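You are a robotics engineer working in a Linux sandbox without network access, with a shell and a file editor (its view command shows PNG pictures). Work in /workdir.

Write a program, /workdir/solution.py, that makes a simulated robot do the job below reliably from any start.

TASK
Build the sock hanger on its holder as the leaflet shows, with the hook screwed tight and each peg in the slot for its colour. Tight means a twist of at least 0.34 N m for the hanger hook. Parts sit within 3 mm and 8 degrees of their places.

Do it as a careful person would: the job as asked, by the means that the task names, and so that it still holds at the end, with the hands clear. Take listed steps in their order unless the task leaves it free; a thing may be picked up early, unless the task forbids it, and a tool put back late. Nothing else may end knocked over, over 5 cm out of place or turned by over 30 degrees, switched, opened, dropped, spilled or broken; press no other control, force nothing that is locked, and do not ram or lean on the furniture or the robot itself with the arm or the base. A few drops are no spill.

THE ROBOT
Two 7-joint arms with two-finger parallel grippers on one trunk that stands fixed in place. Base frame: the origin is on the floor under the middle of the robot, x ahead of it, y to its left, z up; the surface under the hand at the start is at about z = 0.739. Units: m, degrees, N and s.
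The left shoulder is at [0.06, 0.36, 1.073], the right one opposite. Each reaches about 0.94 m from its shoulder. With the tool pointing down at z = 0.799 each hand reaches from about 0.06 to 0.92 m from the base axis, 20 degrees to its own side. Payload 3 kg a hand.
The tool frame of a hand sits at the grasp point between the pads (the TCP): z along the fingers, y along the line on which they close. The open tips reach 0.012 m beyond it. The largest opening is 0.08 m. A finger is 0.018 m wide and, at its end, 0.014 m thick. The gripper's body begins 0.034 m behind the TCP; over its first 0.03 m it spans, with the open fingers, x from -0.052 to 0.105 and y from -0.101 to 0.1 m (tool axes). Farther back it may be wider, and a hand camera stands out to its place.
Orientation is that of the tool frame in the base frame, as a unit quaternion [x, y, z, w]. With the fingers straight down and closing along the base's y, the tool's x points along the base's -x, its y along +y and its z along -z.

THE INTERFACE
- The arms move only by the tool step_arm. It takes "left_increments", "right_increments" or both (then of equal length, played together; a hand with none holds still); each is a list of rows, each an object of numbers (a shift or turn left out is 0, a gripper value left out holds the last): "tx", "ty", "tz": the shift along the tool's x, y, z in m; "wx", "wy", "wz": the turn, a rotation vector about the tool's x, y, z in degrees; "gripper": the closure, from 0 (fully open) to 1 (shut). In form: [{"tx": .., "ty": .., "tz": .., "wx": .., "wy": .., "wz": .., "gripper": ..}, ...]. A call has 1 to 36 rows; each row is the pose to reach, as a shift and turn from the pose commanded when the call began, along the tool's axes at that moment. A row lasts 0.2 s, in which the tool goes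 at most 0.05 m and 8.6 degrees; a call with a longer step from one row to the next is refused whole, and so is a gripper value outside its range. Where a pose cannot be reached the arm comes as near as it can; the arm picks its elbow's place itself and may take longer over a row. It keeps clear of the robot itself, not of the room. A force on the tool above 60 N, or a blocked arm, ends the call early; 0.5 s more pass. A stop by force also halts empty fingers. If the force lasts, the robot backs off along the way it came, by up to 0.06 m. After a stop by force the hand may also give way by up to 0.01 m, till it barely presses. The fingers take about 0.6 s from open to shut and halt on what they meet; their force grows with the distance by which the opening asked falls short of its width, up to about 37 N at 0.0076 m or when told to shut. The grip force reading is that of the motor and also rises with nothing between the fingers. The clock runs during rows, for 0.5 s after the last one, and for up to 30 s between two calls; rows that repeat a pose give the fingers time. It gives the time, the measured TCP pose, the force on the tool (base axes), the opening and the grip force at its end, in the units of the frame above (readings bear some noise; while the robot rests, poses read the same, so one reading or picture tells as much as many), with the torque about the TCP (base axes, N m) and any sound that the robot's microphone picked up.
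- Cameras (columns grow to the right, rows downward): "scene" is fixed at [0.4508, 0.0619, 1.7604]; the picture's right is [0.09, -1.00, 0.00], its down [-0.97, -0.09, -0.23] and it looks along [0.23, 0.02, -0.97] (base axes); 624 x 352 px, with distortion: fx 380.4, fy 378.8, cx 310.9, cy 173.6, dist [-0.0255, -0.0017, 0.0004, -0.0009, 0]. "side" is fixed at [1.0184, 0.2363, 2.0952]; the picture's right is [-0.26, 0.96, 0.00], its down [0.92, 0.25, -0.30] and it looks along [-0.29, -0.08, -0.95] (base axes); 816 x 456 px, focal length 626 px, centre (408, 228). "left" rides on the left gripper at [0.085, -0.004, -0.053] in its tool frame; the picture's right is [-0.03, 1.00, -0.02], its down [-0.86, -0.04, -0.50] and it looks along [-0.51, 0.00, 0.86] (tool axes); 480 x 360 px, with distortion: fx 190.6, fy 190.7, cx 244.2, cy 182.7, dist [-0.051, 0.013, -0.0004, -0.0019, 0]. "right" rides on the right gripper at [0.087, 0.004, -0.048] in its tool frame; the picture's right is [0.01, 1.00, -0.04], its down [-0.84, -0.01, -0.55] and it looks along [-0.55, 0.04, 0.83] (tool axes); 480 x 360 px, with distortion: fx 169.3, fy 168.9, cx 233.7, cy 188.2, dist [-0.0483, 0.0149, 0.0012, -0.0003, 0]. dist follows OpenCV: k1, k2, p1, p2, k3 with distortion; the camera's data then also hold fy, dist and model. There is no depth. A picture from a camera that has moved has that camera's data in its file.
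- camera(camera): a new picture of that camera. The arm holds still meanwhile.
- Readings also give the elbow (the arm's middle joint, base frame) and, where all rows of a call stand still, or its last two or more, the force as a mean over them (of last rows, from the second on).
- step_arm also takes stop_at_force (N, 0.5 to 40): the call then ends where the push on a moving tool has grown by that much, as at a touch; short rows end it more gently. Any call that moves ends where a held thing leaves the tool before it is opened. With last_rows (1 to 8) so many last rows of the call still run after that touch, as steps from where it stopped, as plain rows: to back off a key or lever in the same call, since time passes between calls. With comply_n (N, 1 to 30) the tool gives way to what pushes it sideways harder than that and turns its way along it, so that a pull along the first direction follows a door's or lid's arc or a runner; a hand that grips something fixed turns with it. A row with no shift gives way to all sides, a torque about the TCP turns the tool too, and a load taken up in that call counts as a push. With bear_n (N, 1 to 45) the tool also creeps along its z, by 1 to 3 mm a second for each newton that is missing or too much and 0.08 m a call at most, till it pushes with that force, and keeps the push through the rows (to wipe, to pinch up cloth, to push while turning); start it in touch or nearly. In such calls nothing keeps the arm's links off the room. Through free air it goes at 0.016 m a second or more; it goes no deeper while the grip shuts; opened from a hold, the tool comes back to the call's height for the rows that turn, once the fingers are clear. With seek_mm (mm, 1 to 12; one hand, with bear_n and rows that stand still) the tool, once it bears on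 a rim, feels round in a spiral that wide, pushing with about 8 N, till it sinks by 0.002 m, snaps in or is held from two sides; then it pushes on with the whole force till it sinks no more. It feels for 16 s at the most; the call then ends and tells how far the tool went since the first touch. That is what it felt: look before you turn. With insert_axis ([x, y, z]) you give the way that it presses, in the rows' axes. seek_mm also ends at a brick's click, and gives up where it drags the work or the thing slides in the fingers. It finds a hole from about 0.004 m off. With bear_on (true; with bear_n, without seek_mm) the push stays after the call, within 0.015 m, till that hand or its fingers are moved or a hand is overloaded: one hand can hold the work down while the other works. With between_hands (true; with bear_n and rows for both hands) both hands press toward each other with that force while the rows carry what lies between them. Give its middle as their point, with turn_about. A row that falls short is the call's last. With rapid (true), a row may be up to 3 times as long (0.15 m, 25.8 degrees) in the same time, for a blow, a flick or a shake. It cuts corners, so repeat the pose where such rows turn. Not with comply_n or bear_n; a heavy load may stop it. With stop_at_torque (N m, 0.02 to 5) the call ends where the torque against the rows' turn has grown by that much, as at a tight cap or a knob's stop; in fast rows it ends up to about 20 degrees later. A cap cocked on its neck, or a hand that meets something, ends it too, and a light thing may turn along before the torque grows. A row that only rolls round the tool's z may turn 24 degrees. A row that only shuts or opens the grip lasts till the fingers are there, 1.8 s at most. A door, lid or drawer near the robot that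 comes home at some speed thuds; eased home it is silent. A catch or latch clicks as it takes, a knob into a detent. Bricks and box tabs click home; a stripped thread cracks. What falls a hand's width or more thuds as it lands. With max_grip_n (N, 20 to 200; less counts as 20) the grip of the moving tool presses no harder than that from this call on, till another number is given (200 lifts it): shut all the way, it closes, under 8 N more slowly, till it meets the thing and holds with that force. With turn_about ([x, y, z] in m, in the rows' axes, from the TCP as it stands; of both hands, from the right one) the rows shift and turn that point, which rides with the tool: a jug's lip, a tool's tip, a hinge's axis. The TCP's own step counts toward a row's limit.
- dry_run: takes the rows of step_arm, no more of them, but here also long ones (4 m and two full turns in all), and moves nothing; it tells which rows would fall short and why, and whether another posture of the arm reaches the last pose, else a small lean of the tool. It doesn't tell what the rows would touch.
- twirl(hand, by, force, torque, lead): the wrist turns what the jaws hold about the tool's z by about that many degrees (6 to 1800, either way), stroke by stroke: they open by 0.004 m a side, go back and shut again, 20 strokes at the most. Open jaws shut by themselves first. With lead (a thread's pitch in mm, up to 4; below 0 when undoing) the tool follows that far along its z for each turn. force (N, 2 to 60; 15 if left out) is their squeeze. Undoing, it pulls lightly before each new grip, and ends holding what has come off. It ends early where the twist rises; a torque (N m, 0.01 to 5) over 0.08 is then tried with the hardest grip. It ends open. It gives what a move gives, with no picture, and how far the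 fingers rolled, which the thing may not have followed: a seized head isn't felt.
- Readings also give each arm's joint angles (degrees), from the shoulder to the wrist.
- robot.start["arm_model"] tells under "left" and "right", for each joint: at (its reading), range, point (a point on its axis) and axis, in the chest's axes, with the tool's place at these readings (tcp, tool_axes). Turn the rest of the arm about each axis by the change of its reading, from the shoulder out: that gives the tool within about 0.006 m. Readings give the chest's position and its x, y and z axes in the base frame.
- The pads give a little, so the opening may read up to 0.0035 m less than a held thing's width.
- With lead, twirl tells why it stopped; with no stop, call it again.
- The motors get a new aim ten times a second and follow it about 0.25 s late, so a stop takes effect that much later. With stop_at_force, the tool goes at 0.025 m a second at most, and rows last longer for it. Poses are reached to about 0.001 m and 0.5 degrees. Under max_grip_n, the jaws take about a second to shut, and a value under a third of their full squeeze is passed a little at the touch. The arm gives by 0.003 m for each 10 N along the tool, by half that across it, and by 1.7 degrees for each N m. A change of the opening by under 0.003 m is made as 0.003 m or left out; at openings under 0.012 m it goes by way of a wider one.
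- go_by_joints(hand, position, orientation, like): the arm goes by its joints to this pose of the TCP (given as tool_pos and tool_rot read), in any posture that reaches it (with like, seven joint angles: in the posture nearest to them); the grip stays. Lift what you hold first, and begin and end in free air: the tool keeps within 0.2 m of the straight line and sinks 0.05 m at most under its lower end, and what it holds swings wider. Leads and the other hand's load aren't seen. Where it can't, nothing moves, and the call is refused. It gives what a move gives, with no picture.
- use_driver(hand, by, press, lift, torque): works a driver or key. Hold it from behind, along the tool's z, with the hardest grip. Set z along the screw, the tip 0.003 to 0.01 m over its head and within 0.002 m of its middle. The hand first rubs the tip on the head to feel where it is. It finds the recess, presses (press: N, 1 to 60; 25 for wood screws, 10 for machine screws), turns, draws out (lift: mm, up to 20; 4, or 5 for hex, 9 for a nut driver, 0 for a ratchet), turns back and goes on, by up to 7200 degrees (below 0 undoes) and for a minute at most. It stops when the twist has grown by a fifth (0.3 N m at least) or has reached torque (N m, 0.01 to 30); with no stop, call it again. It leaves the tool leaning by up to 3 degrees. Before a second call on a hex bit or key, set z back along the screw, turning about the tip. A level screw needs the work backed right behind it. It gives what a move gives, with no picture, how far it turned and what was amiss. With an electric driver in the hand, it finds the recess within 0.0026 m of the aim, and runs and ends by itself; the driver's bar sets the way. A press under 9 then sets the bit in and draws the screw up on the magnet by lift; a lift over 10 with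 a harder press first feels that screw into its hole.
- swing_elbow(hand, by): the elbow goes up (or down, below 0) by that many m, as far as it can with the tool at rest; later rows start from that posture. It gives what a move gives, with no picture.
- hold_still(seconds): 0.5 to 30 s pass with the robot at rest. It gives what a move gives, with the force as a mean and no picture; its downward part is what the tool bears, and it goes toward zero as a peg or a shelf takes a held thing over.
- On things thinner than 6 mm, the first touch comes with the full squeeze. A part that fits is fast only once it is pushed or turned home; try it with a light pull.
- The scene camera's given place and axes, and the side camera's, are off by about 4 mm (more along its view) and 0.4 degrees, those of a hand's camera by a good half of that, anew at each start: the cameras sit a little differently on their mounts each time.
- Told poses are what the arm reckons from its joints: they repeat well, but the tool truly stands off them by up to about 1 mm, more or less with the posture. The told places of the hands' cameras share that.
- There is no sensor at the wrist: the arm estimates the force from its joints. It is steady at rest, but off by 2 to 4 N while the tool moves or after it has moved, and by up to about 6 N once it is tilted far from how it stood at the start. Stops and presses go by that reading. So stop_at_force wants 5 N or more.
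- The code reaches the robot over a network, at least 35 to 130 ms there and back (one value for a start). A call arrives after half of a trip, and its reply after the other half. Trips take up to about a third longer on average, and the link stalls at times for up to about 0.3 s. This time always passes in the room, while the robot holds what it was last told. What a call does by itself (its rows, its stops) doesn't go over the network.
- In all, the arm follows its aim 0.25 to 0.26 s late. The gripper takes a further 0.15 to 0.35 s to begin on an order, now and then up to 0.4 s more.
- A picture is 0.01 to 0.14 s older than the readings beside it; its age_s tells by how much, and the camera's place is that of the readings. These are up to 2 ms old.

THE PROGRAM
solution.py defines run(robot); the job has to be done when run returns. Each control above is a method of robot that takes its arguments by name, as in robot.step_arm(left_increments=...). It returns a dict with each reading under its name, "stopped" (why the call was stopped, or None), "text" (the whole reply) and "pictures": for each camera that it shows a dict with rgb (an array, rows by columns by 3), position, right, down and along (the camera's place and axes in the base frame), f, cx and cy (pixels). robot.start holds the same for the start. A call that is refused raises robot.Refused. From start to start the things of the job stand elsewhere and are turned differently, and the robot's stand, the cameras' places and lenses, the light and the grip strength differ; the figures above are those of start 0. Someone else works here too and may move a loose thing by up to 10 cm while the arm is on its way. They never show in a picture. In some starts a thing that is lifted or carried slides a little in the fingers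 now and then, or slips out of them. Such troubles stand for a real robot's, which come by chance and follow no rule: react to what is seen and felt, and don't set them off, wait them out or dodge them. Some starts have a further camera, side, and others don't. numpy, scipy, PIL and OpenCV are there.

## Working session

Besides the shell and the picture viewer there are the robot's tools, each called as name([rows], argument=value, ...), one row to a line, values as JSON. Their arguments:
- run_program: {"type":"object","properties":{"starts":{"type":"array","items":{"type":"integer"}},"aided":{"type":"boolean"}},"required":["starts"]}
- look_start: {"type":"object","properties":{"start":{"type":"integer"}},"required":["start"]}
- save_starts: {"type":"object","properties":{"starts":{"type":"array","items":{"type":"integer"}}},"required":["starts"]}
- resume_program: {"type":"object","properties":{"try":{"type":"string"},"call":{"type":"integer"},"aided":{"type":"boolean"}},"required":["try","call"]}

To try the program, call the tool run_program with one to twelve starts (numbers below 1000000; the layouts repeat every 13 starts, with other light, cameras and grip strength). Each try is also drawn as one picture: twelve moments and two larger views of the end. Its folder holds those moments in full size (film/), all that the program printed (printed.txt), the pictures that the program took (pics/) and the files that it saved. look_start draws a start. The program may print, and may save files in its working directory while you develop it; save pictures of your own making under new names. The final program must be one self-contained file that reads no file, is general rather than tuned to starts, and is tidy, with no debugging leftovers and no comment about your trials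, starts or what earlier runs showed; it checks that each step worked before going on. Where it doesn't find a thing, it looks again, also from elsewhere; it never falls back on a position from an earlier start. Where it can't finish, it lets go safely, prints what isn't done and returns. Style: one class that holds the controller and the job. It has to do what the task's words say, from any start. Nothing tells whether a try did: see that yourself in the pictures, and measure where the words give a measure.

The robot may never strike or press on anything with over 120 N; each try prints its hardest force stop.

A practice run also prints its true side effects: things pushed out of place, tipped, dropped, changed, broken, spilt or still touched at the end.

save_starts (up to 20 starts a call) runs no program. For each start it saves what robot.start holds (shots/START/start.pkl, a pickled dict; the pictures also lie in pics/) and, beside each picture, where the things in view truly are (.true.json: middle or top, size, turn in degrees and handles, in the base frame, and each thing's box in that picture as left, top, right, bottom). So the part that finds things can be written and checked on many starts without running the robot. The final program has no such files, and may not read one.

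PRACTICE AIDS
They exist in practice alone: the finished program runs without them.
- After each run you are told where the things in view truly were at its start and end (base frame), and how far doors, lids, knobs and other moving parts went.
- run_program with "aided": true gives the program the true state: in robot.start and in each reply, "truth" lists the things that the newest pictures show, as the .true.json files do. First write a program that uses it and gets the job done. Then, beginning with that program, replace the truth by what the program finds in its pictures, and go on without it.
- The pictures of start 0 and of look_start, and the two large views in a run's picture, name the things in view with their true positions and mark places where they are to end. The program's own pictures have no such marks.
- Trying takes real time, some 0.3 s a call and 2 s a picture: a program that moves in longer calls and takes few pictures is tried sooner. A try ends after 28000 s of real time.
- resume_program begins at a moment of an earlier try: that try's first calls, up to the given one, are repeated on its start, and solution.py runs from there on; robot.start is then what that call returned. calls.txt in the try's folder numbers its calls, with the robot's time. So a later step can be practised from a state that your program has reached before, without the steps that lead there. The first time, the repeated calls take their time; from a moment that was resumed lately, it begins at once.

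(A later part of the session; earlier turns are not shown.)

View /workdir/tmp/a.png

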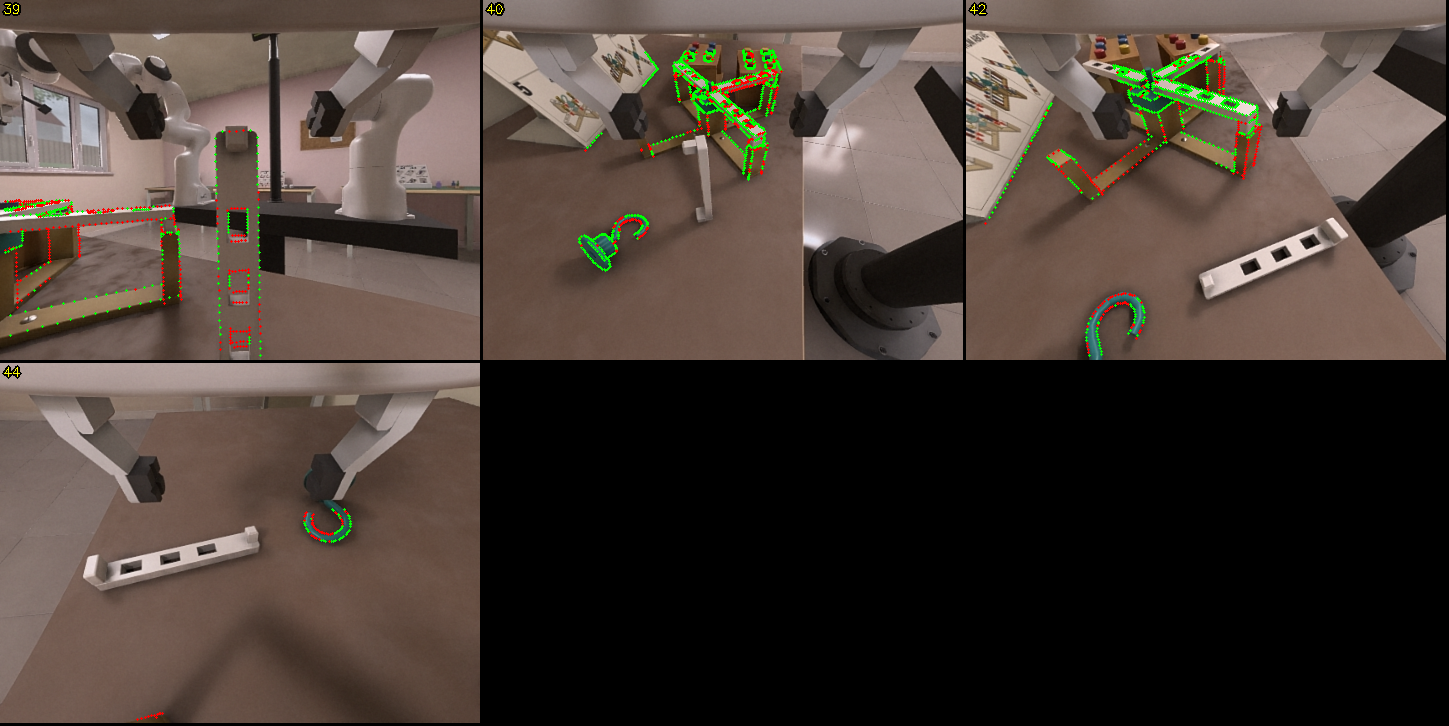

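```bash
cd /workdir && cat src/p4_find.py
```

```text
# ---------------------------------------------------------------------- finding things

def white_balance(pictures):
    pixels = np.vstack([rgb[::2, ::2].reshape(-1, 3) for rgb in pictures]).astype(np.float32)
    pixels = pixels[pixels.max(1) < 250]
    white = np.median(pixels[pixels.min(1) >= np.percentile(pixels.min(1), 96)], axis=0)
    return white.mean() / white


def ramp(values, zero, one):
    return np.clip((values - zero) / (one - zero), 0, 1)


def colour_match(rgb, colour):
    """How well white-balanced pixels match a colour of the kit, from 0 to 1."""
    red, green, blue = np.moveaxis(np.log(rgb + 4), -1, 0)
    if colour == "teal":
        return ramp(green - red, 0.1, 0.35) * ramp(blue - green, 0.22, 0.12) * ramp(blue - green, -0.5, -0.3)
    if colour == "blue":
        return ramp(blue - red, 0.1, 0.35) * ramp(blue - green, 0.08, 0.2)
    if colour == "red":
        return ramp(red - green, 0.55, 0.8)
    if colour == "yellow":
        return ramp(green - blue, 0.5, 0.75) * ramp(red - green, 0.36, 0.22)
    return ramp(rgb.min(-1) / (rgb.max(-1) + 1), 0.62, 0.8)


def colour_map(view, colour, table):
    rgb = cv2.GaussianBlur(np.float32(view.rgb * view.balance), (0, 0), 0.6)
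    match = colour_match(rgb, colour)
    pixels, shown = project(view, level_grid(table, 0.02)[8:-10])
    if shown.any():
        ground = np.median(sample(rgb, pixels)[shown], axis=0)
        if colour == "white":
            match *= ramp(rgb.min(-1) / ground.min(), 1.15, 1.6)
        elif colour_match(ground, colour) > 0.1:
            match *= ramp(rgb.max(-1) / ground.max(), 1.15, 1.5)
    return match.astype(np.float32)


def level_grid(height, cell):
    x, y = np.meshgrid(*(np.arange(low, high, cell) for low, high in AREA.T), indexing="ij")
    return np.stack([x, y, np.full_like(x, height)], -1)


def edge_field(views, height, cell):
    """Edge directions on a level plane, as doubled-angle vectors averaged over the views."""
    grid = level_grid(height, cell)
    total, count = np.zeros(grid.shape[:2] + (2,), np.float32), np.full(grid.shape[:2], 0.05, np.float32)
    for view in views:
        pixels, shown = project(view, grid)
        flat = np.log(sample(view.rgb, pixels) + np.float32(20))
        dx, dy = (cv2.Sobel(flat, -1, *order) / 8 for order in ((0, 1), (1, 0)))
        field = np.stack([(dx * dx - dy * dy).sum(-1), 2 * (dx * dy).sum(-1)], -1)
        weight = shown * unit(camera_of(view)[:3, 3] - grid)[..., 2] ** 6
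        total += field * (weight / ((dx * dx + dy * dy).sum(-1) + 0.04 ** 2))[..., None]
        count += weight
    return cv2.GaussianBlur(total / count[..., None], (0, 0), 1.2)


def search_upright(body, views, table, scale, count, cell=2 * MM):
    """The likeliest poses of parts that stand on the table, by their level edges: (score, pose)."""
    points, tangents = [], []
    for part in body:
        shape = model(part.kind)
        on_top = shape.normals_a[:, 2] + shape.normals_b[:, 2] > 0.9
        points.append(apply(part.pose, scale * (shape.points + shape.radii[:, None]
                                                * (shape.normals_a + shape.normals_b))[on_top]))
        tangents.append(shape.tangents[on_top])
    points, tangents = np.vstack(points), np.vstack(tangents)
    upper = points[:, 2] > (points[:, 2].min() + points[:, 2].max()) / 2
    layers = [(layer, edge_field(views, table + points[layer, 2].mean(), cell)) for layer in (upper, ~upper)]
    half = int(np.linalg.norm(points[:, :2], axis=1).max() / cell) + 2
    yaws = np.arange(0, 360 / SYMMETRY[body[0].kind], 200 / half)
    scores = np.zeros((len(yaws),) + layers[0][1].shape[:2], np.float32)
    for (number, yaw), (layer, field) in product(enumerate(yaws), layers):
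        cells = np.round(apply(turn(Z, yaw), points[layer])[:, :2] / cell).astype(int) + half
        doubled = 2 * (np.arctan2(tangents[layer, 1], tangents[layer, 0]) + np.radians(yaw + 90))
        for channel, values in enumerate((np.cos(doubled), np.sin(doubled))):
            kernel = np.zeros((2 * half + 1,) * 2, np.float32)
            np.add.at(kernel, tuple(cells.T), values / len(points))
            scores[number] += cv2.filter2D(field[..., channel], -1, kernel, borderType=cv2.BORDER_CONSTANT)
    best, found = scores.max(0), []
    for _ in range(count):
        i, j = np.unravel_index(best.argmax(), best.shape)
        place = np.r_[AREA[0] + cell * np.array([i, j]), table]
        found.append((best[i, j], shift(place) @ turn(Z, yaws[scores[:, i, j].argmax()])))
        best[max(i - 12, 0):i + 13, max(j - 12, 0):j + 13] = -1
    return found


def silhouette(kind, pose, view, scale):
    """The part's filled outline in a picture, cropped, with the crop's first pixel."""
    shape = model(kind)
    pixels = project(view, apply(pose, scale * shape.corners))[0].clip(-200, 1000)
    corner = np.floor(pixels.min(0)).astype(int)
    mask = np.zeros(np.ceil(pixels.max(0) - corner).astype(int)[::-1] + 1, np.uint8)
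    for piece in np.split(np.int32(16 * (pixels - corner)), shape.piece_ends):
        cv2.fillConvexPoly(mask, cv2.convexHull(piece), 1, shift=4)
    return mask, corner


def crop(image, corner, size):
    """A window of an image, zero where it lies outside."""
    return cv2.warpAffine(image, np.float32([[1, 0, -corner[0]], [0, 1, -corner[1]]]),
                          (int(size[0]), int(size[1])), flags=cv2.INTER_NEAREST)


def evidence(view, colour, table, scale, known):
    """Per pixel: 1 where the colour shows, -1 where it doesn't, 0 where known things cover it."""
    match = 2 * colour_map(view, colour, table) - 1
    for part in known:
        if project(view, apply(part.pose, scale * model(part.kind).corners))[1].any():
            mask, corner = silhouette(part.kind, part.pose, view, scale)
            covered = cv2.dilate(crop(mask, -corner, match.shape[::-1]), np.ones((3, 3))) > 0
            may_show = part.kind in ("holder", "rack") or part.colour not in (colour, None)
            match[covered] = match[covered].clip(-0.1, 1 if may_show else 0)
    for box in grown(finger_boxes(view.opening), 3 * MM) if view.tool is not None else ():
        pixels = project(view, apply(view.tool, list(product(*box.T))))[0]
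        cv2.fillConvexPoly(match, cv2.convexHull(np.int32(pixels)), 0)
    return match


def patches(view, match, table, smallest, largest):
    """The patches of a colour on the table whose areas (mm^2) are in range: (promise, place)."""
    _, labels, stats, centres = cv2.connectedComponentsWithStats(np.uint8(match > 0.2))
    places = on_level(view, centres, table + 0.015)
    local = apply(inverse(camera_of(view)), places)
    areas = stats[:, 4] * (local[:, 2] / MM / view.focal[0]) ** 2 * unit(local)[:, 2]
    inside = (places[:, :2] > AREA[0]).all(1) & (places[:, :2] < AREA[1]).all(1)
    whole = (stats[:, :2] > 0).all(1) & (stats[:, :2] + stats[:, 2:4] < match.shape[::-1]).all(1)
    promises = whole + np.bincount(labels.ravel(), match.ravel()) / stats[:, 4] * areas / (areas + 2 * smallest)
    return [(promises[n], places[n]) for n in range(1, len(areas)) if inside[n] and smallest < areas[n] < largest]


def silhouette_score(part, views, matches, scale):
    """The evidence under the part's outline, and the outline's area."""
    score = area = 0
    for view, match in zip(views, matches):
        mask, corner = silhouette(part.kind, part.pose, view, scale)
        under = crop(match, corner, mask.shape[::-1]) * mask
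        score, area = score + under.sum(), area + np.abs(under).sum()
    return score, max(area, 1)


def guesses(kind, view, match, place, table, scale, count):
    """The resting poses near a place whose outlines cover the evidence best."""
    margin = int(0.05 * view.focal[0] / np.linalg.norm(camera_of(view)[:3, 3] - place))
    found = []
    for rest, yaw in product(rests(kind), range(0, 360, 6 if kind == "arm" else 12)):
        part = new_part(kind, shift([*place[:2], table]) @ turn(Z, yaw) @ scaled(rest, scale))
        mask, corner = silhouette(kind, part.pose, view, scale)
        window = crop(match, corner - margin, np.array(mask.shape[::-1]) + 2 * margin)
        _, score, _, at = cv2.minMaxLoc(cv2.matchTemplate(window, np.float32(mask), cv2.TM_CCORR))
        middle = middle_of(part, scale)
        moved = on_level(view, project(view, middle)[0] + at - margin, middle[2])[0]
        found.append((score, shift(moved - middle) @ part.pose))
    return unlike_poses(kind, [pose for _, pose in sorted(found, key=lambda entry: -entry[0])], 40, count)


def unlike_poses(kind, poses, angle, count):
    """The first so many poses that are turned from each other by more than an angle."""
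    chosen = []
    for pose in poses:
        if len(chosen) < count and all(gap(twin, other)[1] > angle for twin in twins(kind, pose) for other in chosen):
            chosen.append(pose)
    return chosen


def twins(kind, pose):
    """The poses in which a part looks the same."""
    return [pose @ turn(Z, 360 * n / SYMMETRY[kind]) for n in range(SYMMETRY[kind])]


def look_alikes(part):
    """Poses that a fit can mistake for one another: an arm slid along itself or turned end for end."""
    slides = product((0, 180), (0, -7, 7, -14, 14)) if part.kind == "arm" else [(0, 0)]
    return [part.pose @ turn(Z, yaw) @ shift(x * MM * X) for yaw, x in slides]


def best_match(candidates, views, matches, scale, known, tumbled=False):
    """Fits each of the guessed parts to the pictures, and gives the one that explains them best."""
    for part in candidates:
        lean = 8 if tumbled or part.kind == "hook" else 0
        fit([part], views, scale, (10, 10, 5 if tumbled else 0.3, lean, lean, 10), (5, 4, 3), known)
        result = fit([part], views, scale, (3, 3, 1, lean, lean, 5), (3, 2, 2), known)
        score, area = silhouette_score(part, views, matches, scale)
        part.share, part.cover = result.share * (result.count > 30), score / area
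        part.merit = max(score, 0) * part.share ** 2 * (1.2 if is_upright(part) else 1)
    return max(candidates, key=lambda part: part.merit)


def identify(kinds, views, matches, place, table, scale, known):
    """The part that best explains the patch at a place, or None."""
    best = best_match([new_part(kind, pose) for kind in kinds for view, match in zip(views[:2], matches)
                       for pose in guesses(kind, view, match, place, table, scale, 6)], views, matches, scale, known)
    best = best_match([new_part(best.kind, pose) for pose in look_alikes(best)], views, matches, scale, known)
    if best.share < 0.55 or best.cover < 0.3:
        return None
    if is_upright(best):
        best.pose = levelled(shift((table - best.pose[2, 3]) * Z) @ best.pose)
    return best


def find_loose(kinds, colour, views, table, scale, known):
    """Looks for loose parts of one colour, at most one for each entry of kinds."""
    kinds, found, tried = list(kinds), [], []
    while kinds:
        matches = {id(view): evidence(view, colour, table, scale, known + found) for view in views}
        seeds = [seed for view in views
                 for seed in patches(view, matches[id(view)], table, 450, 14000)]
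        part = None
        for _, place in sorted(seeds, key=lambda seed: -seed[0]):
            if sum(np.linalg.norm(place - other) < 0.03 for other in tried) > 1 or len(tried) > 20:
                continue
            chosen = best_views(views, place, known, scale)
            shown = [matches[id(view)] for view in chosen]
            there = [crop(match, project(view, place)[0] - 12, (25, 25)).max() > 0.5 for view, match in zip(chosen, shown)]
            if np.mean(there) > 0.6:
                part = identify(sorted(set(kinds)), chosen, shown, place, table, scale, known + found)
                if part is not None:
                    break
                tried.append(place)
        if part is None:
            break
        part.colour = colour
        found.append(part)
        kinds.remove(part.kind)
    return found


def votes_for(points, views, matches):
    """How many pictures show the colour at each point; one that shows another colour counts twice against it."""
    votes = 0
    for view, match in zip(views, matches):
        pixels, shown = project(view, points)
        votes += shown * sample(np.minimum(match, 2 * match), pixels)
    return votes


def colour_spots(colour, views, near, ground, scale, known):
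    """Places on or over the ground where several pictures show a colour that known things don't explain."""
    matches = [evidence(view, colour, near[2], scale, known) for view in views]
    for view, match in zip(views, matches):
        if colour == "white" and match.max() > 0:
            match[match > 0] *= depth_in(ground, on_level(view, np.argwhere(match > 0)[:, ::-1], near[2]) * (1, 1, 0))
    grid = np.array([level_grid(near[2] + z * MM, 6 * MM) for z in range(6, 125, 7)])
    mass = ndimage.gaussian_filter((votes_for(grid, views, matches) - 1).clip(0, 2), 2)
    promises, places = mass * (mass > 0.005) / (0.15 + np.linalg.norm(grid - near, axis=-1)), []
    while promises.any() and len(places) < 12:
        places.append(grid[np.unravel_index(promises.argmax(), promises.shape)])
        promises[np.linalg.norm((grid - places[-1]) * (1, 1, 0.5), axis=-1) < 0.07] = 0
    return places


def tumbled_guesses(kind, views, matches, place, table, scale):
    """Poses of any tilt near a place in which a part keeps within the colour in all pictures, by random climbs."""
    cell, random = 3 * MM, np.random.default_rng(len(views))
    corner = np.r_[place[:2] - 50 * cell, table - 2 * cell]
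    grid = corner + cell * np.moveaxis(np.indices((101, 101, 64)), 0, -1)
    votes = ndimage.gaussian_filter(np.where(grid[..., 2] < table, -2, votes_for(grid, views, matches).clip(-2)), 0.7)
    points = scale * inner_points(kind)

    def scores_of(turns, middles):
        cells = np.int32((points @ turns.transpose(0, 2, 1) + middles[:, None] - corner) / cell + 0.5)
        return votes[tuple(cells.clip(0, np.array(votes.shape) - 1).T)].mean(0)

    chances = np.exp(2 * votes - (np.linalg.norm(grid - place, axis=-1) / 0.05) ** 2).ravel()
    middles = random.choice(grid.reshape(-1, 3), 3000, p=chances / chances.sum())
    turns = Rotation.from_quat(random.normal(size=(3000, 4))).as_matrix()
    scores = scores_of(turns, middles)
    for size in np.geomspace(1, 0.1, 70):
        new_turns = Rotation.from_rotvec(random.normal(0, 0.4 * size, middles.shape)).as_matrix() @ turns
        new_middles = middles + random.normal(0, 0.008 * size, middles.shape)
        new_scores = scores_of(new_turns, new_middles)
        better = new_scores > scores
        turns[better], middles[better], scores[better] = new_turns[better], new_middles[better], new_scores[better]
        best = np.argsort(-scores)[:int(0.97 * len(scores))]
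        turns, middles, scores = turns[best], middles[best], scores[best]
    poses = [shift(middle) @ turn(rotation_of(axes)) @ shift(-scale * model(kind).middle) for axes, middle in zip(turns, middles)]
    return unlike_poses(kind, poses, 20, 30)


def find_tumbled(part, views, place, table, scale, known):
    """The pose of a part that lies near a place in whatever way and on whatever thing, or None."""
    def best_of(poses):
        return best_match([new_part(part.kind, pose) for pose in poses], views, matches, scale, known, tumbled=True)

    matches = [evidence(view, part.colour, table, scale, known) for view in views]
    middle, (axis, yaws) = scale * model(part.kind).middle, (X, (0, 180)) if part.kind == "arm" else (Z, (0,))
    best = best_of(tumbled_guesses(part.kind, views, matches, place, table, scale))
    best = best_of(best.pose @ shift(middle) @ turn(axis, roll) @ turn(Z, yaw) @ shift(-middle)
                   for roll, yaw in product(range(0, 360, 30), yaws))
    best = best_of(look_alikes(best))
    if best.share < 0.6 or best.cover < 0.35:
        return None
    return levelled(best.pose) if is_upright(best) else best.pose


def holder_guesses(views):
    starts = [start for lift in (-0.008, 0, 0.008) for start in search_upright(
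        [new_part("holder", np.eye(4))], views, TABLE_HEIGHT + lift, 1.0, 2)]
    return [pose for _, pose in sorted(starts, key=lambda start: -start[0])[:3]]


def fit_holder(poses, views):
    """The holder fitted from the best of some guessed poses, with the kit's scale and the cameras' mounts."""
    results = []
    for pose in poses:
        holder = new_part("holder", pose)
        mounts = {hand: np.eye(4) for hand in HANDS}
        copies = [Record(**{**vars(view), "mount": mounts[view.hand]}) for view in views]
        result = fit([holder], copies, 1.0, (10, 10, 10, 0, 0, 5), (7, 6, 5, 4, 3, 3, 2, 2, 2), calibrate=True)
        results.append(Record(holder=holder, mounts=mounts, **vars(result)))
    return max(results, key=lambda result: result.share)


def rack_places(rack_pose, scale):
    return [rack_pose @ shift(scale * MM * np.array([i * SIZE.rack_pitch, j * SIZE.rack_row, SIZE.rack_top]))
            for i, j in product((-1, 0, 1), (-0.5, 0.5))]


def rack_matches(body, views, table, scale):
    """The poses in which the pictures show a rack with its pegs, the best first."""
    def moved(pose):
        return [new_part(part.kind, pose @ inverse(body[0].pose) @ part.pose) for part in body]

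    matches = []
    for _, pose in search_upright(moved(np.eye(4)), views, table, scale, 5):
        chosen = best_views(views, apply(pose, 0.06 * Z), [], scale)
        for trial in (moved(pose @ shift(n * scale * MM * SIZE.rack_pitch * X)) for n in (-1, 0, 1)):
            matches.append((fit(trial, chosen, scale, (5, 5, 0, 0, 0, 4), (6, 4, 3, 2, 2)).share, trial[0].pose))
    return [pose for share, pose in sorted(matches, key=lambda match: -match[0]) if share > 0.55]


def find_racks(views, table, scale):
    """Up to two racks, each followed by its six pegs."""
    def loaded(pose):
        rack = new_part("rack", pose)
        return [rack] + [new_part("peg", place, carrier=rack) for place in rack_places(pose, scale)]

    poses = rack_matches(loaded(np.eye(4)), views, table, scale)
    poses = poses[:1] + [pose for pose in poses if gap(pose, poses[0])[0] > 0.095][:1]
    return [part for pose in poses for part in loaded(pose)]


def refind_rack(body, views, table, scale, known):
    """Finds a rack with its pegs again after it has been moved; tells whether it did."""
    was = body[0].pose
    taken = [part.pose for part in known if part.kind == "rack" and part is not body[0]]
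    for pose in rack_matches(body, views, table, scale):
        if all(gap(pose, other)[0] > 0.08 for other in taken):
            motion = min(twins("rack", pose), key=lambda twin: gap(twin, was)[1]) @ inverse(was)
            for part in body:
                part.pose = motion @ part.pose
            return True
    return False


def measure_held(part, view, scale, others):
    """The pose in the tool of a part between the fingers; it may have slid or turned on the pads."""
    best = 0.45, part.pose
    slides = sorted(product((0, -6, 6), (0, -4, 5), (0, -10, 10, -20, 20)), key=np.linalg.norm)
    for x, z, pitch in slides:
        trial = new_part(part.kind, view.tool @ shift(MM * (x * X + z * Z)) @ turn(Y, pitch) @ inverse(view.tool) @ part.pose)
        result = fit([trial], [view], scale, (1.5, 0.5, 1.5, 0.05, 3, 0.1), (6, 4, 3, 2, 2), others, view.tool)
        if result.share > best[0] + 0.05:
            best = result.share, trial.pose
        if best[0] > 0.7:
            break
    return inverse(view.tool) @ best[1]


def find_leaflet(views, table, scale, known):
    """The leaflet, found as a white sheet of its width that stands on the table, or None."""
    half, lean = SIZE.sheet_width / 2, turn(Y, SIZE.sheet_lean)
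    across = np.linspace(12 - half, half - 12, 9)
    inside = [(0, y, 10) for y in across] + [(0, side * (half - 12), z) for side in (-1, 1) for z in (30, 60, 90)]
    outside = [(0, y, -12) for y in across] + [(0, side * (half + 14), z) for side in (-1, 1) for z in (10, 30, 50)]
    poses = np.array([shift((x, y, table)) @ turned for turned in [turn(Z, yaw) @ lean for yaw in range(-18, 19, 3)]
                      for x in np.arange(0.76, 1.14, 0.01) for y in np.arange(-0.4, 0.5, 0.015)])
    points = placed(poses, MM * np.array(inside + outside))
    total, count = 0, 0.5
    for view in views:
        pixels, shown = project(view, points)
        total, count = total + shown * sample(evidence(view, "white", table, scale, known), pixels), count + shown
    scores = (total / count) @ np.repeat((1, -1), len(inside)) / (2 * len(inside))
    leaflet = new_part("leaflet", poses[scores.argmax()])
    fit([leaflet], views, 1.0, (20, 20, 0, 0, 0, 4), (6, 5, 4, 3, 2), known, leaflet.pose @ inverse(lean))
    return leaflet if scores.max() > 0.3 else None


def table_top(parts, centre, scale):
    """A map of where the table surely is: between the things that stand on it, and to the sides of its centre."""
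    points = [apply(part.pose, scale * model(part.kind).points) for part in parts] + [centre + TABLE_SIDES]
    ground = np.zeros(np.int32(cells_of(AREA[1])), np.uint8)
    return cv2.fillConvexPoly(ground, cv2.convexHull(np.int32(cells_of(np.vstack(points))[:, ::-1])), 1)


def colour_at(views, point):
    """The white-balanced colour of a point in the nearest view that shows it, or None."""
    patch = point + 2 * MM * np.array([X, Y, -X, -Y, 0 * X])
    for view in sorted(views, key=lambda view: np.linalg.norm(camera_of(view)[:3, 3] - point)):
        if in_sight(view, patch, [], 1.0).all():
            return np.median(sample(view.rgb, project(view, patch)[0]), axis=0) * view.balance
    return None


def tint_of(rgb):
    logs = np.log(np.asarray(rgb) + 4.0)
    return logs - logs.mean(-1, keepdims=True)


def nearest_colour(rgb):
    """The peg colour that a sample shows, or None if it is too pale."""
    strength, name = max((tint_of(rgb) @ unit(tint), name) for name, tint in PEG_TINTS.items())
    return name if strength > 0.15 else None


def share_out_colours(samples):
    """Names the colours of samples that hold equally many of each peg colour."""
    tints = tint_of(samples)
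    names = list(PEG_TINTS) * (len(samples) // len(PEG_TINTS))
    wanted = np.array([PEG_TINTS[name] for name in names])
    costs = np.linalg.norm((tints - tints.mean(0))[:, None] - (wanted - wanted.mean(0)), axis=-1) ** 2
    return [names[n] for n in linear_sum_assignment(costs)[1]]


def read_plan(view, leaflet):
    """The pegs' colours from the hub outward in the leaflet's view from above, or None."""
    sideways, upward = np.meshgrid(np.arange(-110, 111), np.arange(-55, 76))
    sheet = PLAN_VIEW + MM * np.stack([0 * upward, sideways, upward], -1)
    flat = np.float32(sample(view.rgb, project(view, apply(leaflet.pose, sheet))[0]))
    tints = tint_of(flat) - np.median(tint_of(flat[:, 70:150]), axis=(0, 1))
    teal = cv2.GaussianBlur(tints[..., 1] - tints[..., 0], (0, 0), 6) * (np.abs(sideways) < 45) * (np.abs(upward) < 20)
    hub = np.array(np.unravel_index(teal.argmax(), teal.shape)[::-1])
    diagonals = unit(list(product((-1, 1), repeat=2)))
    radii = (SIZE.hub_hole_at - SIZE.tenon_at + SIZE.slot_first + SIZE.slot_pitch * np.arange(3))[:, None, None]
    tints, readings = cv2.GaussianBlur(np.float32(tints), (0, 0), 1.5), []
    for size, order in product(np.arange(0.34, 0.45, 0.005), permutations(PEG_TINTS)):
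        dots = sample(tints, hub + size * radii * diagonals).mean(1)
        wanted = np.array([PEG_TINTS[name] for name in order])
        readings.append((np.sum(dots * unit(wanted - wanted.mean(0))), order))
    score, order = max(readings)
    return order if teal.max() > 0.2 and score > 0.2 else None
```

```bash
cd /workdir && dev/ln 020_start2 96 165 190 | grep -v "look_at\|PIC"; echo; dev/ln 020_start5 325 350 220; echo ...; dev/ln 020_start5 1018 1080 200
```

```text
 #34 l 17r g80 [921.2 543.4 857.3] F [-0.5, 0.3, 0.3] Tz -0.16 w79.9/0 q [-24 71 22 51 -17 28 -35] t91 
 refit hub 0.96 n196 /1 d [-0.5 0.1 -0. ] [ 0. 0. -0.] (921.0 543.5 738.8|y13.9 t0.0) TRUE d[ 2. -0.5 -2.1] y104.0 t0
 #36 l 1r g24 [921.3 543.8 857.2] F [-0.4, 0.7, 0.0] Tz -0.09 w24.3/0 q [-24 71 22 51 -17 28 -35] t93 
 #37 l 2r [921.3 544. 837.7] F [0.4, 0.6, 0.4] Tz -0.12 w24.3/0 q [-24 73 22 49 -17 27 -36] t94 
 #38 l 9r {'saf': 9} [921. 543.4 796.5] F [-0.5, -0.1, 0.6] Tz -0.06 w24.3/0 q [-22 80 22 43 -16 27 -38] t96 
 #39 l 1r g0 [921.1 543.4 796.8] F [-0.2, -0.3, 1.2] Tz -0.02 w10.0/34 q [-22 80 22 43 -16 27 -38] t98 
 #40 l 3r [920.6 543.3 821.2] F [-0.4, 0.3, 0.1] Tz 0.06 w9.7/34 q [-23 75 22 48 -16 27 -37] t99 
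 travel left (780.0 350.0 826.4|y90.0 t146.8)
 #41 l 4r g24 [903.6 519.9 892.2] F [0.3, -0.5, -0.1] Tz 0.0 w23.8/0 q [-28 62 26 63 -16 28 -42] t101 
 DROP hub teal
 #42 l 1r g0 [903.6 519.9 892.3] F [0.4, -0.5, -0.2] Tz -0.01 w0.0/27 q [-28 62 26 64 -16 28 -42] t102 
 =travel False 
 =deliver False 
 #43 l 1r g0 [903.6 519.9 892.3] F [0.4, -0.5, -0.2] Tz -0.01 w0.0/27 q [-28 62 26 64 -16 28 -42] t103 
 #44 l 1r g24 [903.6 519.9 892.3] F [0.4, -0.5, -0.2] Tz -0.01 w24.0/0 q [-28 62 26 64 -16 28 -42] t104 
 #45 l 4r [903.5 519. 937.6] F [0.9, -1.4, 0.7] Tz 0.03 w24.0/0 q [-30 58 28 64 -17 31 -41] t106 
 search hub/teal(902.4 520.3 834.8|y6.3 t1.3)
 travel left (815.4 570.5 934.2|y150.0 t170.0) 0.08
 #46 l 3r g80 [815.9 570. 934.8] F [0.8, -1.1, 1.2] Tz -0.13 w79.9/0 q [-33 51 26 67 -14 58 -40] t107 
 travel left (809.0 466.4 918.7|y-150.0 t180.0) 0.08
 #48 l 8r g80 [809.1 465.9 918.1] F [-1.3, 0.8, 1.0] Tz 0.01 w79.9/0 q [-16 48 12 69 -10 63 26] t109 
 travel left (837.8 674.0 893.9|y180.0 t160.0) 0.08
 #51 l 6r g80 [838.5 672. 895.5] F [-0.6, 0.7, 0.4] Tz -0.17 w79.9/0 q [-34 60 20 59 -12 44 -19] t112 
 take_note hub/teal(1014.6 673.3 785.5|y-140.1 t144.4) view19
 =search True 
 =next_move None cpu4.5
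#54 l 9r [ 550.8 660.8 1060.3] F [-0.3, 1.5, 0.3] Tz -0.09 w79.9/0 q [-54 5 23 113 -2 61 -29] t121 

 =pick None cpu7.6
 =next_move move[71.6 left arm/white(793.8 69.7 751.2|y-33.4 t43.0) grip(-60.9 -3.4 21.1|y161.1 t137.0) end(724.6 160.9 752.4|y-33.4 t43.0) final=station] cpu4.9
 travel left (749.0 113.4 826.6|y120.0 t180.0) 0.08
 #114 l 20r g80 [749.1 113.1 831.5] F [-0.2, -0.6, 0.2] Tz 0.0 w79.8/0 q [ 22 49 -3 79 2 51 -41] t262 
 #115 l 1r g80 [749.2 113.1 826.5] F [0.2, -0.8, 0.5] Tz 0.04 w79.8/0 q [ 22 50 -3 79 2 50 -41] t263 
 PIC 35 left
 refit arm 0.91 n235 /10 d [0.3 0.1 0. ] [-0.5 0. 0.1] (794.1 69.7 751.2|y-33.2 t43.4) TRUE d[ 0. -0.2 0.9] y-33.0 t43
 #117 l 1r g44 [749.2 113. 826.7] F [0.2, -0.8, 0.4] Tz 0.04 w43.9/0 q [ 22 50 -3 79 2 50 -41] t264 
 #118 l 2r [748.9 113.8 806.7] F [-0.3, -1.1, 1.1] Tz 0.04 w43.9/0 q [ 22 52 -4 79 5 49 -43] t265 
 #119 l 9r {'saf': 9} [748.8 113.5 767.1] F [0.9, -1.3, 0.6] Tz 0.13 w43.9/0 q [ 22 56 -3 77 5 46 -43] t268 
 #120 l 1r g0 [748.6 113.2 766.8] F [0.6, -0.4, -0.6] Tz -0.05 w28.9/0 q [ 22 56 -3 77 5 46 -42] t269 STOP stopped in row 1 (left hand): the force on the tool passed its limit at 60 N (the readings are from after the sto
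 #121 l 3r [748.3 113.3 792.3] F [-0.1, -0.9, -1.5] Tz 0.03 w28.9/0 q [ 22 53 -3 79 4 47 -42] t270 {'stops so far': '1, the hardest at 60 N'}
 travel left (679.7 204.7 797.9|y120.0 t180.0)
...
 PIC 96 left
 look_at [0.736 0.194 0.7527] 0.16 0
 travel left (741.0 194.0 841.3|y180.0 t180.0) 0.08
 #326 l 14r g80 [741.6 194.2 841. ] F [0.1, -1.6, 0.8] Tz 0.02 w79.6/0 q [ 151 -62 -123 86 -56 63 41] t751 {'stops so far': '1, the hardest at 60 N'}
 PIC 97 left
 look_at [0.736 0.194 0.7527] 0.16 110
 travel left (736.0 199.0 841.3|y-90.0 t180.0) 0.08
 #328 l 12r g80 [735.9 199.8 841.9] F [0.5, -2.3, 0.3] Tz -0.03 w79.6/0 q [ 163 -48 -143 90 -34 51 118] t754 {'left hand out of reach, approached as far as the arm can': 'row 12 (row 12: joint 1, 7 at
 =travel False 
 PIC 98 left
 take_note arm/white(724.0 171.8 746.5|y66.2 t0.0) view98
 =search True cpu6.7
 =pick None cpu7.0
 =next_move move[1.9 left arm/white(724.0 171.8 746.5|y66.2 t0.0) grip(-19.4 0.0 22.2|y-0.0 t170.0) end(684.5 -52.6 812.8|y-136.5 t0.0) final=arm 3] cpu4.6
 travel left (716.2 154.0 828.7|y66.2 t170.0) 0.08
 #330 l 20r g80 [720.7 165. 831.5] F [0.2, -1.1, 1.7] Tz -0.16 w79.6/0 q [ 146 -71 -113 88 -61 66 -24] t769 {'stops so far': '1, the hardest at 60 N'}
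 #331 l 6r g80 [716. 153.7 828.7] F [0.7, -0.4, 0.7] Tz -0.12 w79.6/0 q [ 145 -76 -108 87 -64 68 -69] t771 {'stops so far': '1, the hardest at 60 N'}
 PIC 99 left
 refit arm 0.95 n155 /10 d [ 0.2 -0.3 0. ] [-0. 0. 0.1] (724.2 171.4 746.5|y66.3 t0.0) TRUE d[-0.2 0.6 0.6] y66.0 t0
 #333 l 1r g35 [716.1 153.7 828.8] F [0.8, -0.4, 0.6] Tz -0.13 w35.2/0 q [ 145 -76 -108 87 -64 68 -68] t773 {'stops so far': '1, the hardest at 60 N'}
 #334 l 2r [716.5 153.8 807.9] F [-0.4, -0.5, 1.5] Tz 0.02 w35.2/0 q [ 146 -77 -110 87 -65 67 -69] t774 {'stops so far': '1, the hardest at 60 N'}
 #335 l 8r {'saf': 9} [716.5 154.1 768.7] F [0.1, -0.5, 1.7] Tz -0.05 w35.2/0 q [ 147 -80 -113 85 -67 64 -69] t776 {'stops so far': '1, the hardest at 60 N'}
 #336 l 1r g0 [716.4 154. 768.6] F [-0.2, -1.2, 1.8] Tz 0.05 w19.8/45 q [ 147 -80 -113 85 -67 64 -68] t777 {'stops so far': '1, the hardest at 60 N'}
 #337 l 3r [716.4 153.9 793.6] F [0.0, -1.2, 0.1] Tz -0.15 w19.8/45 q [ 146 -78 -111 86 -66 65 -68] t778 {'stops so far': '1, the hardest at 60 N'}
 travel left (698.6 -39.3 855.0|y-136.5 t170.0)
 #338 l 20r [702.5 7. 887.3] F [0.0, -2.1, 0.6] Tz 0.04 w19.8/45 q [163 -87 -89 77 -93 91 67] t783 {'left hand out of reach, approached as far as the arm can': 'row 20 (row 20: joint 1 at its end (1 i
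put_aside move[1.9 left arm/white(681.2 5.7 866.9|y-173.7 t5.7) grip(-19.4 0.0 22.2|y-0.0 t170.0) end(684.5 -52.6 812.8|y-136.5 t0.0) final=arm 3]
 travel left (720.3 173.2 798.9|y60.0 t170.0)
 #339 l 20r [719.9 173.4 858.8] F [0.2, -0.7, 0.8] Tz -0.02 w19.8/46 q [141 -83 -97 87 -73 79 -73] t788 {'stops so far': '1, the hardest at 60 N'}
 #340 l 2r [719.6 173.2 799.3] F [1.3, -0.7, 1.4] Tz -0.05 w19.8/45 q [ 143 -84 -104 86 -73 73 -75] t789 {'stops so far': '1, the hardest at 60 N'}
 =aim (720.3 173.2 768.9|y60.0 t170.0) 
 #341 l 6r {'saf': 7} [719.9 173.7 773.6] F [-0.7, -1.2, 1.5] Tz 0.03 w19.8/45 q [ 143 -86 -106 84 -74 71 -75] t790 {'stops so far': '1, the hardest at 60 N'}
 #342 l 6r {'saf': 7.166666666666667} [720.5 172.7 768.6] F [1.1, -1.3, 1.0] Tz 0.09 w19.8/45 q [ 144 -86 -106 84 -74 71 -75] t792 STOP r6 force
 =press -0.0003476 
 =insert True 
 =deliver True 
=put_aside True 
 #343 l 1r g35 [720.5 172.7 768.6] F [1.0, -1.1, 0.8] Tz 0.1 w35.7/0 q [ 144 -86 -106 84 -74 71 -75] t793 {'stops so far': '1, the hardest at 60 N'}
 #344 l 4r [720.3 172.8 813. ] F [0.8, -0.4, 0.9] Tz -0.17 w35.7/0 q [ 142 -83 -103 86 -72 73 -75] t795 {'stops so far': '1, the hardest at 60 N'}
```

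```bash
cd /workdir && grep "=next_move" runs/020_start5/log.txt | sed -n '10,26p' | cut -c1-190; echo; dev/ln 020_start7 440 600 200 | grep -v "look_at\|travel left\|travel right" | head -70
```

```text
  =next_move move[29.4 left arm/white(770.6 203.3 756.0|y139.9 t89.1) grip(-0.0 -9.2 17.4|y0.0 t90.0) end(765.3 437.3 757.6|y79.9 t89.1) final=station] cpu5.2
  =next_move move[26.3 left arm/white(769.9 203.6 755.9|y-40.2 t88.7) grip(-33.9 11.1 17.4|y-165.0 t90.0) end(657.8 -13.4 815.0|y120.0 t90.0) final=station] cpu5.2
  =next_move move[29.9 left arm/white(770.5 203.7 755.9|y139.9 t88.4) grip(-0.0 -9.2 17.4|y0.0 t90.0) end(765.3 437.3 757.5|y79.9 t88.4) final=station] cpu5.1
  =next_move move[26.4 left arm/white(769.3 203.8 755.9|y-40.2 t88.1) grip(-33.9 11.1 17.4|y-165.0 t90.0) end(657.8 -13.4 815.0|y120.0 t90.0) final=station] cpu5.0
  =next_move move[29.9 left arm/white(770.0 203.4 756.0|y139.9 t88.4) grip(-0.0 -9.2 17.4|y0.0 t90.0) end(765.3 437.3 757.4|y79.9 t88.4) final=station] cpu5.3
  =next_move move[26.3 left arm/white(769.3 203.7 756.0|y-40.2 t88.3) grip(-33.9 11.1 17.4|y-165.0 t90.0) end(657.8 -13.4 815.0|y120.0 t90.0) final=station] cpu5.2
  =next_move move[29.8 left arm/white(770.1 203.7 756.2|y140.0 t88.6) grip(-0.0 -9.2 17.4|y0.0 t90.0) end(765.3 437.3 757.4|y80.0 t88.6) final=station] cpu5.2
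  =next_move move[26.3 left arm/white(769.6 204.1 756.3|y-40.2 t88.7) grip(-33.9 11.1 17.4|y-165.0 t90.0) end(657.8 -13.4 815.0|y120.0 t90.0) final=station] cpu5.1
  =next_move move[29.6 left arm/white(769.9 203.9 756.4|y139.9 t88.7) grip(-0.0 -9.2 17.4|y0.0 t90.0) end(765.3 437.3 757.2|y79.9 t88.7) final=station] cpu5.2
  =next_move move[26.3 left arm/white(769.0 204.3 756.4|y-40.2 t88.6) grip(-33.9 11.1 17.4|y-165.0 t90.0) end(657.8 -13.4 815.0|y120.0 t90.0) final=station] cpu5.4
  =next_move move[12.3 right arm/white(657.8 -13.4 815.0|y120.0 t90.0) grip(-33.9 0.0 23.2|y180.0 t160.0) end(684.5 -52.6 812.8|y-136.5 t0.0) final=arm 3] cpu6.2
  =next_move move[36.5 left arm/white(801.0 274.6 756.0|y10.8 t89.7) grip(-33.9 -14.7 17.4|y180.0 t90.0) end(764.7 434.9 757.0|y70.8 t89.7) final=station] cpu6.7
  =next_move move[36.5 left arm/white(821.4 326.2 746.7|y-177.7 t0.0) grip(-61.1 0.0 24.4|y12.7 t165.0) end(740.0 400.0 746.7|y32.3 t0.0) final=station] cpu7.8
  =next_move move[10.3 left arm/white(822.1 328.9 746.6|y-178.3 t0.0) grip(53.3 0.0 20.9|y-0.0 t180.0) end(684.5 -52.6 812.8|y-136.5 t0.0) final=arm 3] cpu6.0
  =next_move move[22.2 left arm/white(800.9 275.0 756.4|y10.8 t90.8) grip(-33.9 -11.1 17.4|y-15.0 t90.0) end(695.5 260.0 815.0|y180.0 t90.0) final=station] cpu5.2
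  =next_move move[8.8 right arm/white(695.5 260.0 815.0|y180.0 t90.0) grip(-33.9 0.0 29.3|y180.0 t150.0) end(799.6 56.8 812.8|y43.5 t0.0) final=arm 1] cpu5.9
  =next_move move[1.9 left arm/white(730.0 170.0 746.7|y66.7 t0.0) grip(-19.4 0.0 22.2|y-0.0 t170.0) end(684.5 -52.6 812.8|y-136.5 t0.0) final=arm 3] cpu4.7

 =next_move move[21.0 left arm/white(627.6 155.4 768.6|y46.9 t179.7) grip(-34.4 -0.0 12.3|y180.0 t15.0) end(700.0 524.3 802.0|y90.0 t90.0) final=station] cpu3.1
 #160 r 20r [ 556.6 -546.3 1029.5] F [0.8, -0.6, 0.9] Tz 0.1 w79.9/0 q [-60 0 39 125 0 55 -36] t345 
 #161 r 3r [ 548.6 -660.1 1060.4] F [1.4, -0.5, 1.2] Tz 0.03 w79.9/0 q [-70 6 40 114 -4 61 -28] t347 
 #162 l 17r g80 [604.2 130.3 815.8] F [-0.2, 3.0, 0.7] Tz 0.16 w79.7/0 q [ 88 61 -63 116 59 43 39] t351 
 PIC 44 left
 refit arm 0.72 n148 /10 d [1.4 1.5 0.1] [ 0.2 -0.3 -0. ] (629.0 156.9 768.7|y46.8 t179.5) TRUE d[ -1. -1. -13.6] y47.0 t0
 #164 l 1r g36 [604.4 130.9 815.9] F [0.3, 3.5, 0.3] Tz 0.19 w35.8/0 q [ 88 61 -63 116 60 43 39] t353 
 #165 l 1r [605.3 131.8 796. ] F [1.8, 2.8, 1.3] Tz -0.04 w35.8/0 q [ 86 62 -61 115 61 41 38] t354 
 #166 l 8r {'saf': 9} [605.5 132.6 756.1] F [1.6, 1.9, 1.8] Tz 0.02 w35.8/0 q [ 84 66 -57 113 64 39 37] t356 
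 #167 l 1r g0 [605.4 132.4 756.3] F [2.0, 1.7, 2.0] Tz 0.04 w20.0/45 q [ 84 65 -57 113 64 39 37] t357 
 #168 l 3r [605.2 132.3 780.5] F [1.2, 1.7, -1.7] Tz 0.04 w20.0/45 q [ 85 63 -59 114 62 40 38] t358 
 #169 l 20r [681.2 455.7 866.4] F [2.3, 2.9, -0.3] Tz -0.07 w20.0/45 q [ 62 72 -66 110 0 40 -49] t363 
 #170 l 4r [700.5 536.2 866.9] F [-0.7, 1.8, -1.7] Tz -0.27 w20.0/44 q [ 52 78 -66 101 -12 43 -68] t364 
 =aim (700.0 536.5 836.4|y90.0 t105.0) 
 #171 l 6r {'saf': 7} [699.7 536.7 840.5] F [2.4, 2.5, 0.4] Tz -0.08 w20.0/45 q [ 52 81 -65 100 -10 43 -68] t366 
 #172 l 6r {'saf': 7.166666666666667} [699.9 536.4 836.3] F [2.5, 2.6, 2.4] Tz 0.0 w20.0/45 q [ 51 81 -64 99 -10 43 -67] t368 STOP r5 force
 =press -0.0001171 
 =insert True 
 =deliver True 
 #173 l 1r g36 [699.9 536.4 836.3] F [2.4, 2.5, 2.2] Tz -0.02 w36.0/0 q [ 51 81 -64 99 -10 43 -67] t369 
 #174 l 4r [699.7 536.7 881.2] F [3.0, 3.0, -1.8] Tz 0.02 w36.0/0 q [ 53 77 -67 102 -12 43 -70] t370 
 =next_move move[7.6 left arm/white(700.0 524.3 802.0|y90.0 t90.0) grip(-34.4 0.0 23.5|y-0.0 t160.0) end(678.4 166.8 799.7|y141.9 t0.0) final=arm 2] 
 #175 l 20r g80 [700.1 547.4 898.3] F [5.5, 2.1, -0.4] Tz -0.26 w79.9/0 q [ -24 54 -9 68 56 100 -136] t376 
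 #176 l 3r g80 [699.5 548.4 896.9] F [3.7, 0.6, -2.0] Tz -0.19 w79.9/0 q [ -28 59 -6 63 59 105 -134] t377 
 PIC 45 left
 refit arm 0.30 n27 /10 d [0. 0. 0.] [0. 0. 0.] (700.0 524.3 802.0|y90.0 t90.0) TRUE d[-2. 13.7 0. ] y-89.0 t90
 =confirm False 
 search arm/white(700.0 524.3 802.0|y90.0 t90.0)
 #178 l 10r g80 [677.9 585.2 941.7] F [2.3, 3.0, 0.5] Tz 0.21 w79.9/0 q [ 9 31 -34 100 21 54 -103] t380 
 PIC 46 left
 #180 l 18r g80 [677.7 463.5 942.2] F [2.2, 4.2, 0.6] Tz -0.02 w79.9/0 q [ 42 38 -60 106 38 58 36] t384 
 PIC 47 left
 #182 l 20r g80 [695.6 526.7 866.4] F [1.0, 2.0, -2.0] Tz 0.07 w79.9/0 q [ 9 37 -27 101 21 46 -114] t389 
 #183 l 3r g80 [698.4 537.3 855.8] F [2.6, 0.7, -1.7] Tz 0.08 w79.9/0 q [ 3 37 -21 100 18 45 -136] t390 
 PIC 48 left
 #185 l 14r g80 [704.5 541.9 855.1] F [1.0, 0.9, 0.1] Tz 0.19 w79.9/0 q [ 19 45 -41 97 37 51 -37] t394 
 PIC 49 left
 #187 l 14r g80 [698.5 547.4 855.1] F [2.2, 2.1, -1.3] Tz -0.15 w79.9/0 q [ 30 55 -57 96 53 59 64] t397 
 PIC 50 left
 #189 l 20r g80 [573.7 462.9 860.6] F [2.9, 4.3, 0.1] Tz 0.11 w79.9/0 q [ 30 21 -40 132 25 33 -76] t406 
 #190 l 8r g80 [524.3 429.5 861.9] F [2.4, 1.8, -0.3] Tz 0.22 w79.9/0 q [ 26 11 -32 143 12 28 -127] t408 
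 PIC 51 left
 #192 l 14r g80 [531.2 434.4 862.3] F [1.8, 1.2, -0.9] Tz 0.1 w79.9/0 q [ 44 16 -50 140 25 31 -27] t412 
 PIC 52 left
 #194 l 14r g80 [523.7 439.6 862.2] F [3.7, 1.1, 0.8] Tz 0.13 w79.9/0 q [ 63 28 -68 140 46 38 67] t415 
 PIC 53 left
 overview 0
 #196 l 14r [ 550.8 659.7 1059.9] F [2.7, 2.7, -1.5] Tz 0.1 w79.9/0 q [ 31 12 -66 113 13 62 -40] t422 
 #197 r 11r g80 [ 618.8 -251.6 1050.5] F [1.5, 0.3, 2.3] Tz 0.03 w79.9/0 q [-40 17 56 106 -12 73 19] t426 
 PIC 54 right
 #199 r 7r g80 [ 597.6 -0. 1050.3] F [0.6, -1.6, 1.9] Tz -0.04 w79.9/0 q [ -9 34 54 86 -21 80 47] t428 
 PIC 55 right
 #201 r 17r [ 551.3 -658.2 1058.8] F [1.7, -2.0, 0.9] Tz 0.0 w79.9/0 q [-68 6 38 113 -4 61 -28] t433 
 #202 l 7r g80 [ 620. 419.6 1049.9] F [1.1, 3.6, 0.8] Tz 0.2 w79.9/0 q [ 49 17 -60 107 13 74 -16] t435 
 PIC 56 left
 #204 l 6r g80 [ 620.3 199.9 1050. ] F [0.7, 2.0, 0.8] Tz 0.3 w79.9/0 q [ 61 19 -51 103 17 75 4] t437 
 PIC 57 left
 #206 l 6r g80 [ 599.4 0.2 1049.3] F [1.8, 3.5, 1.0] Tz 0.07 w79.9/0 q [ 66 30 -44 86 25 81 18] t439 
 PIC 58 left
 =overview [view54,view55,view56,view57,view58] 
 #208 l 17r g80 [701.6 544.4 837.9] F [-0.2, -1.3, 20.9] Tz -0.03 w79.9/0 q [ 8 41 -27 98 25 45 -141] t444 
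 =travel False 
 PIC 59 left
 #210 l 14r g80 [705.8 552.7 837.2] F [0.4, 5.3, 39.9] Tz -0.05 w79.9/0 q [ 21 51 -45 95 44 53 -41] t448 
 =travel False 
 PIC 60 left
 #212 l 14r g80 [701. 551.7 837.8] F [2.8, 3.2, 7.7] Tz -0.02 w79.9/0 q [ 29 58 -57 95 58 60 53] t451 STOP stopped in row 14 (left hand): the force on the tool passed its limit at 64 N (the readings a
 =travel False 
 PIC 61 left
 PIC 62 left
```

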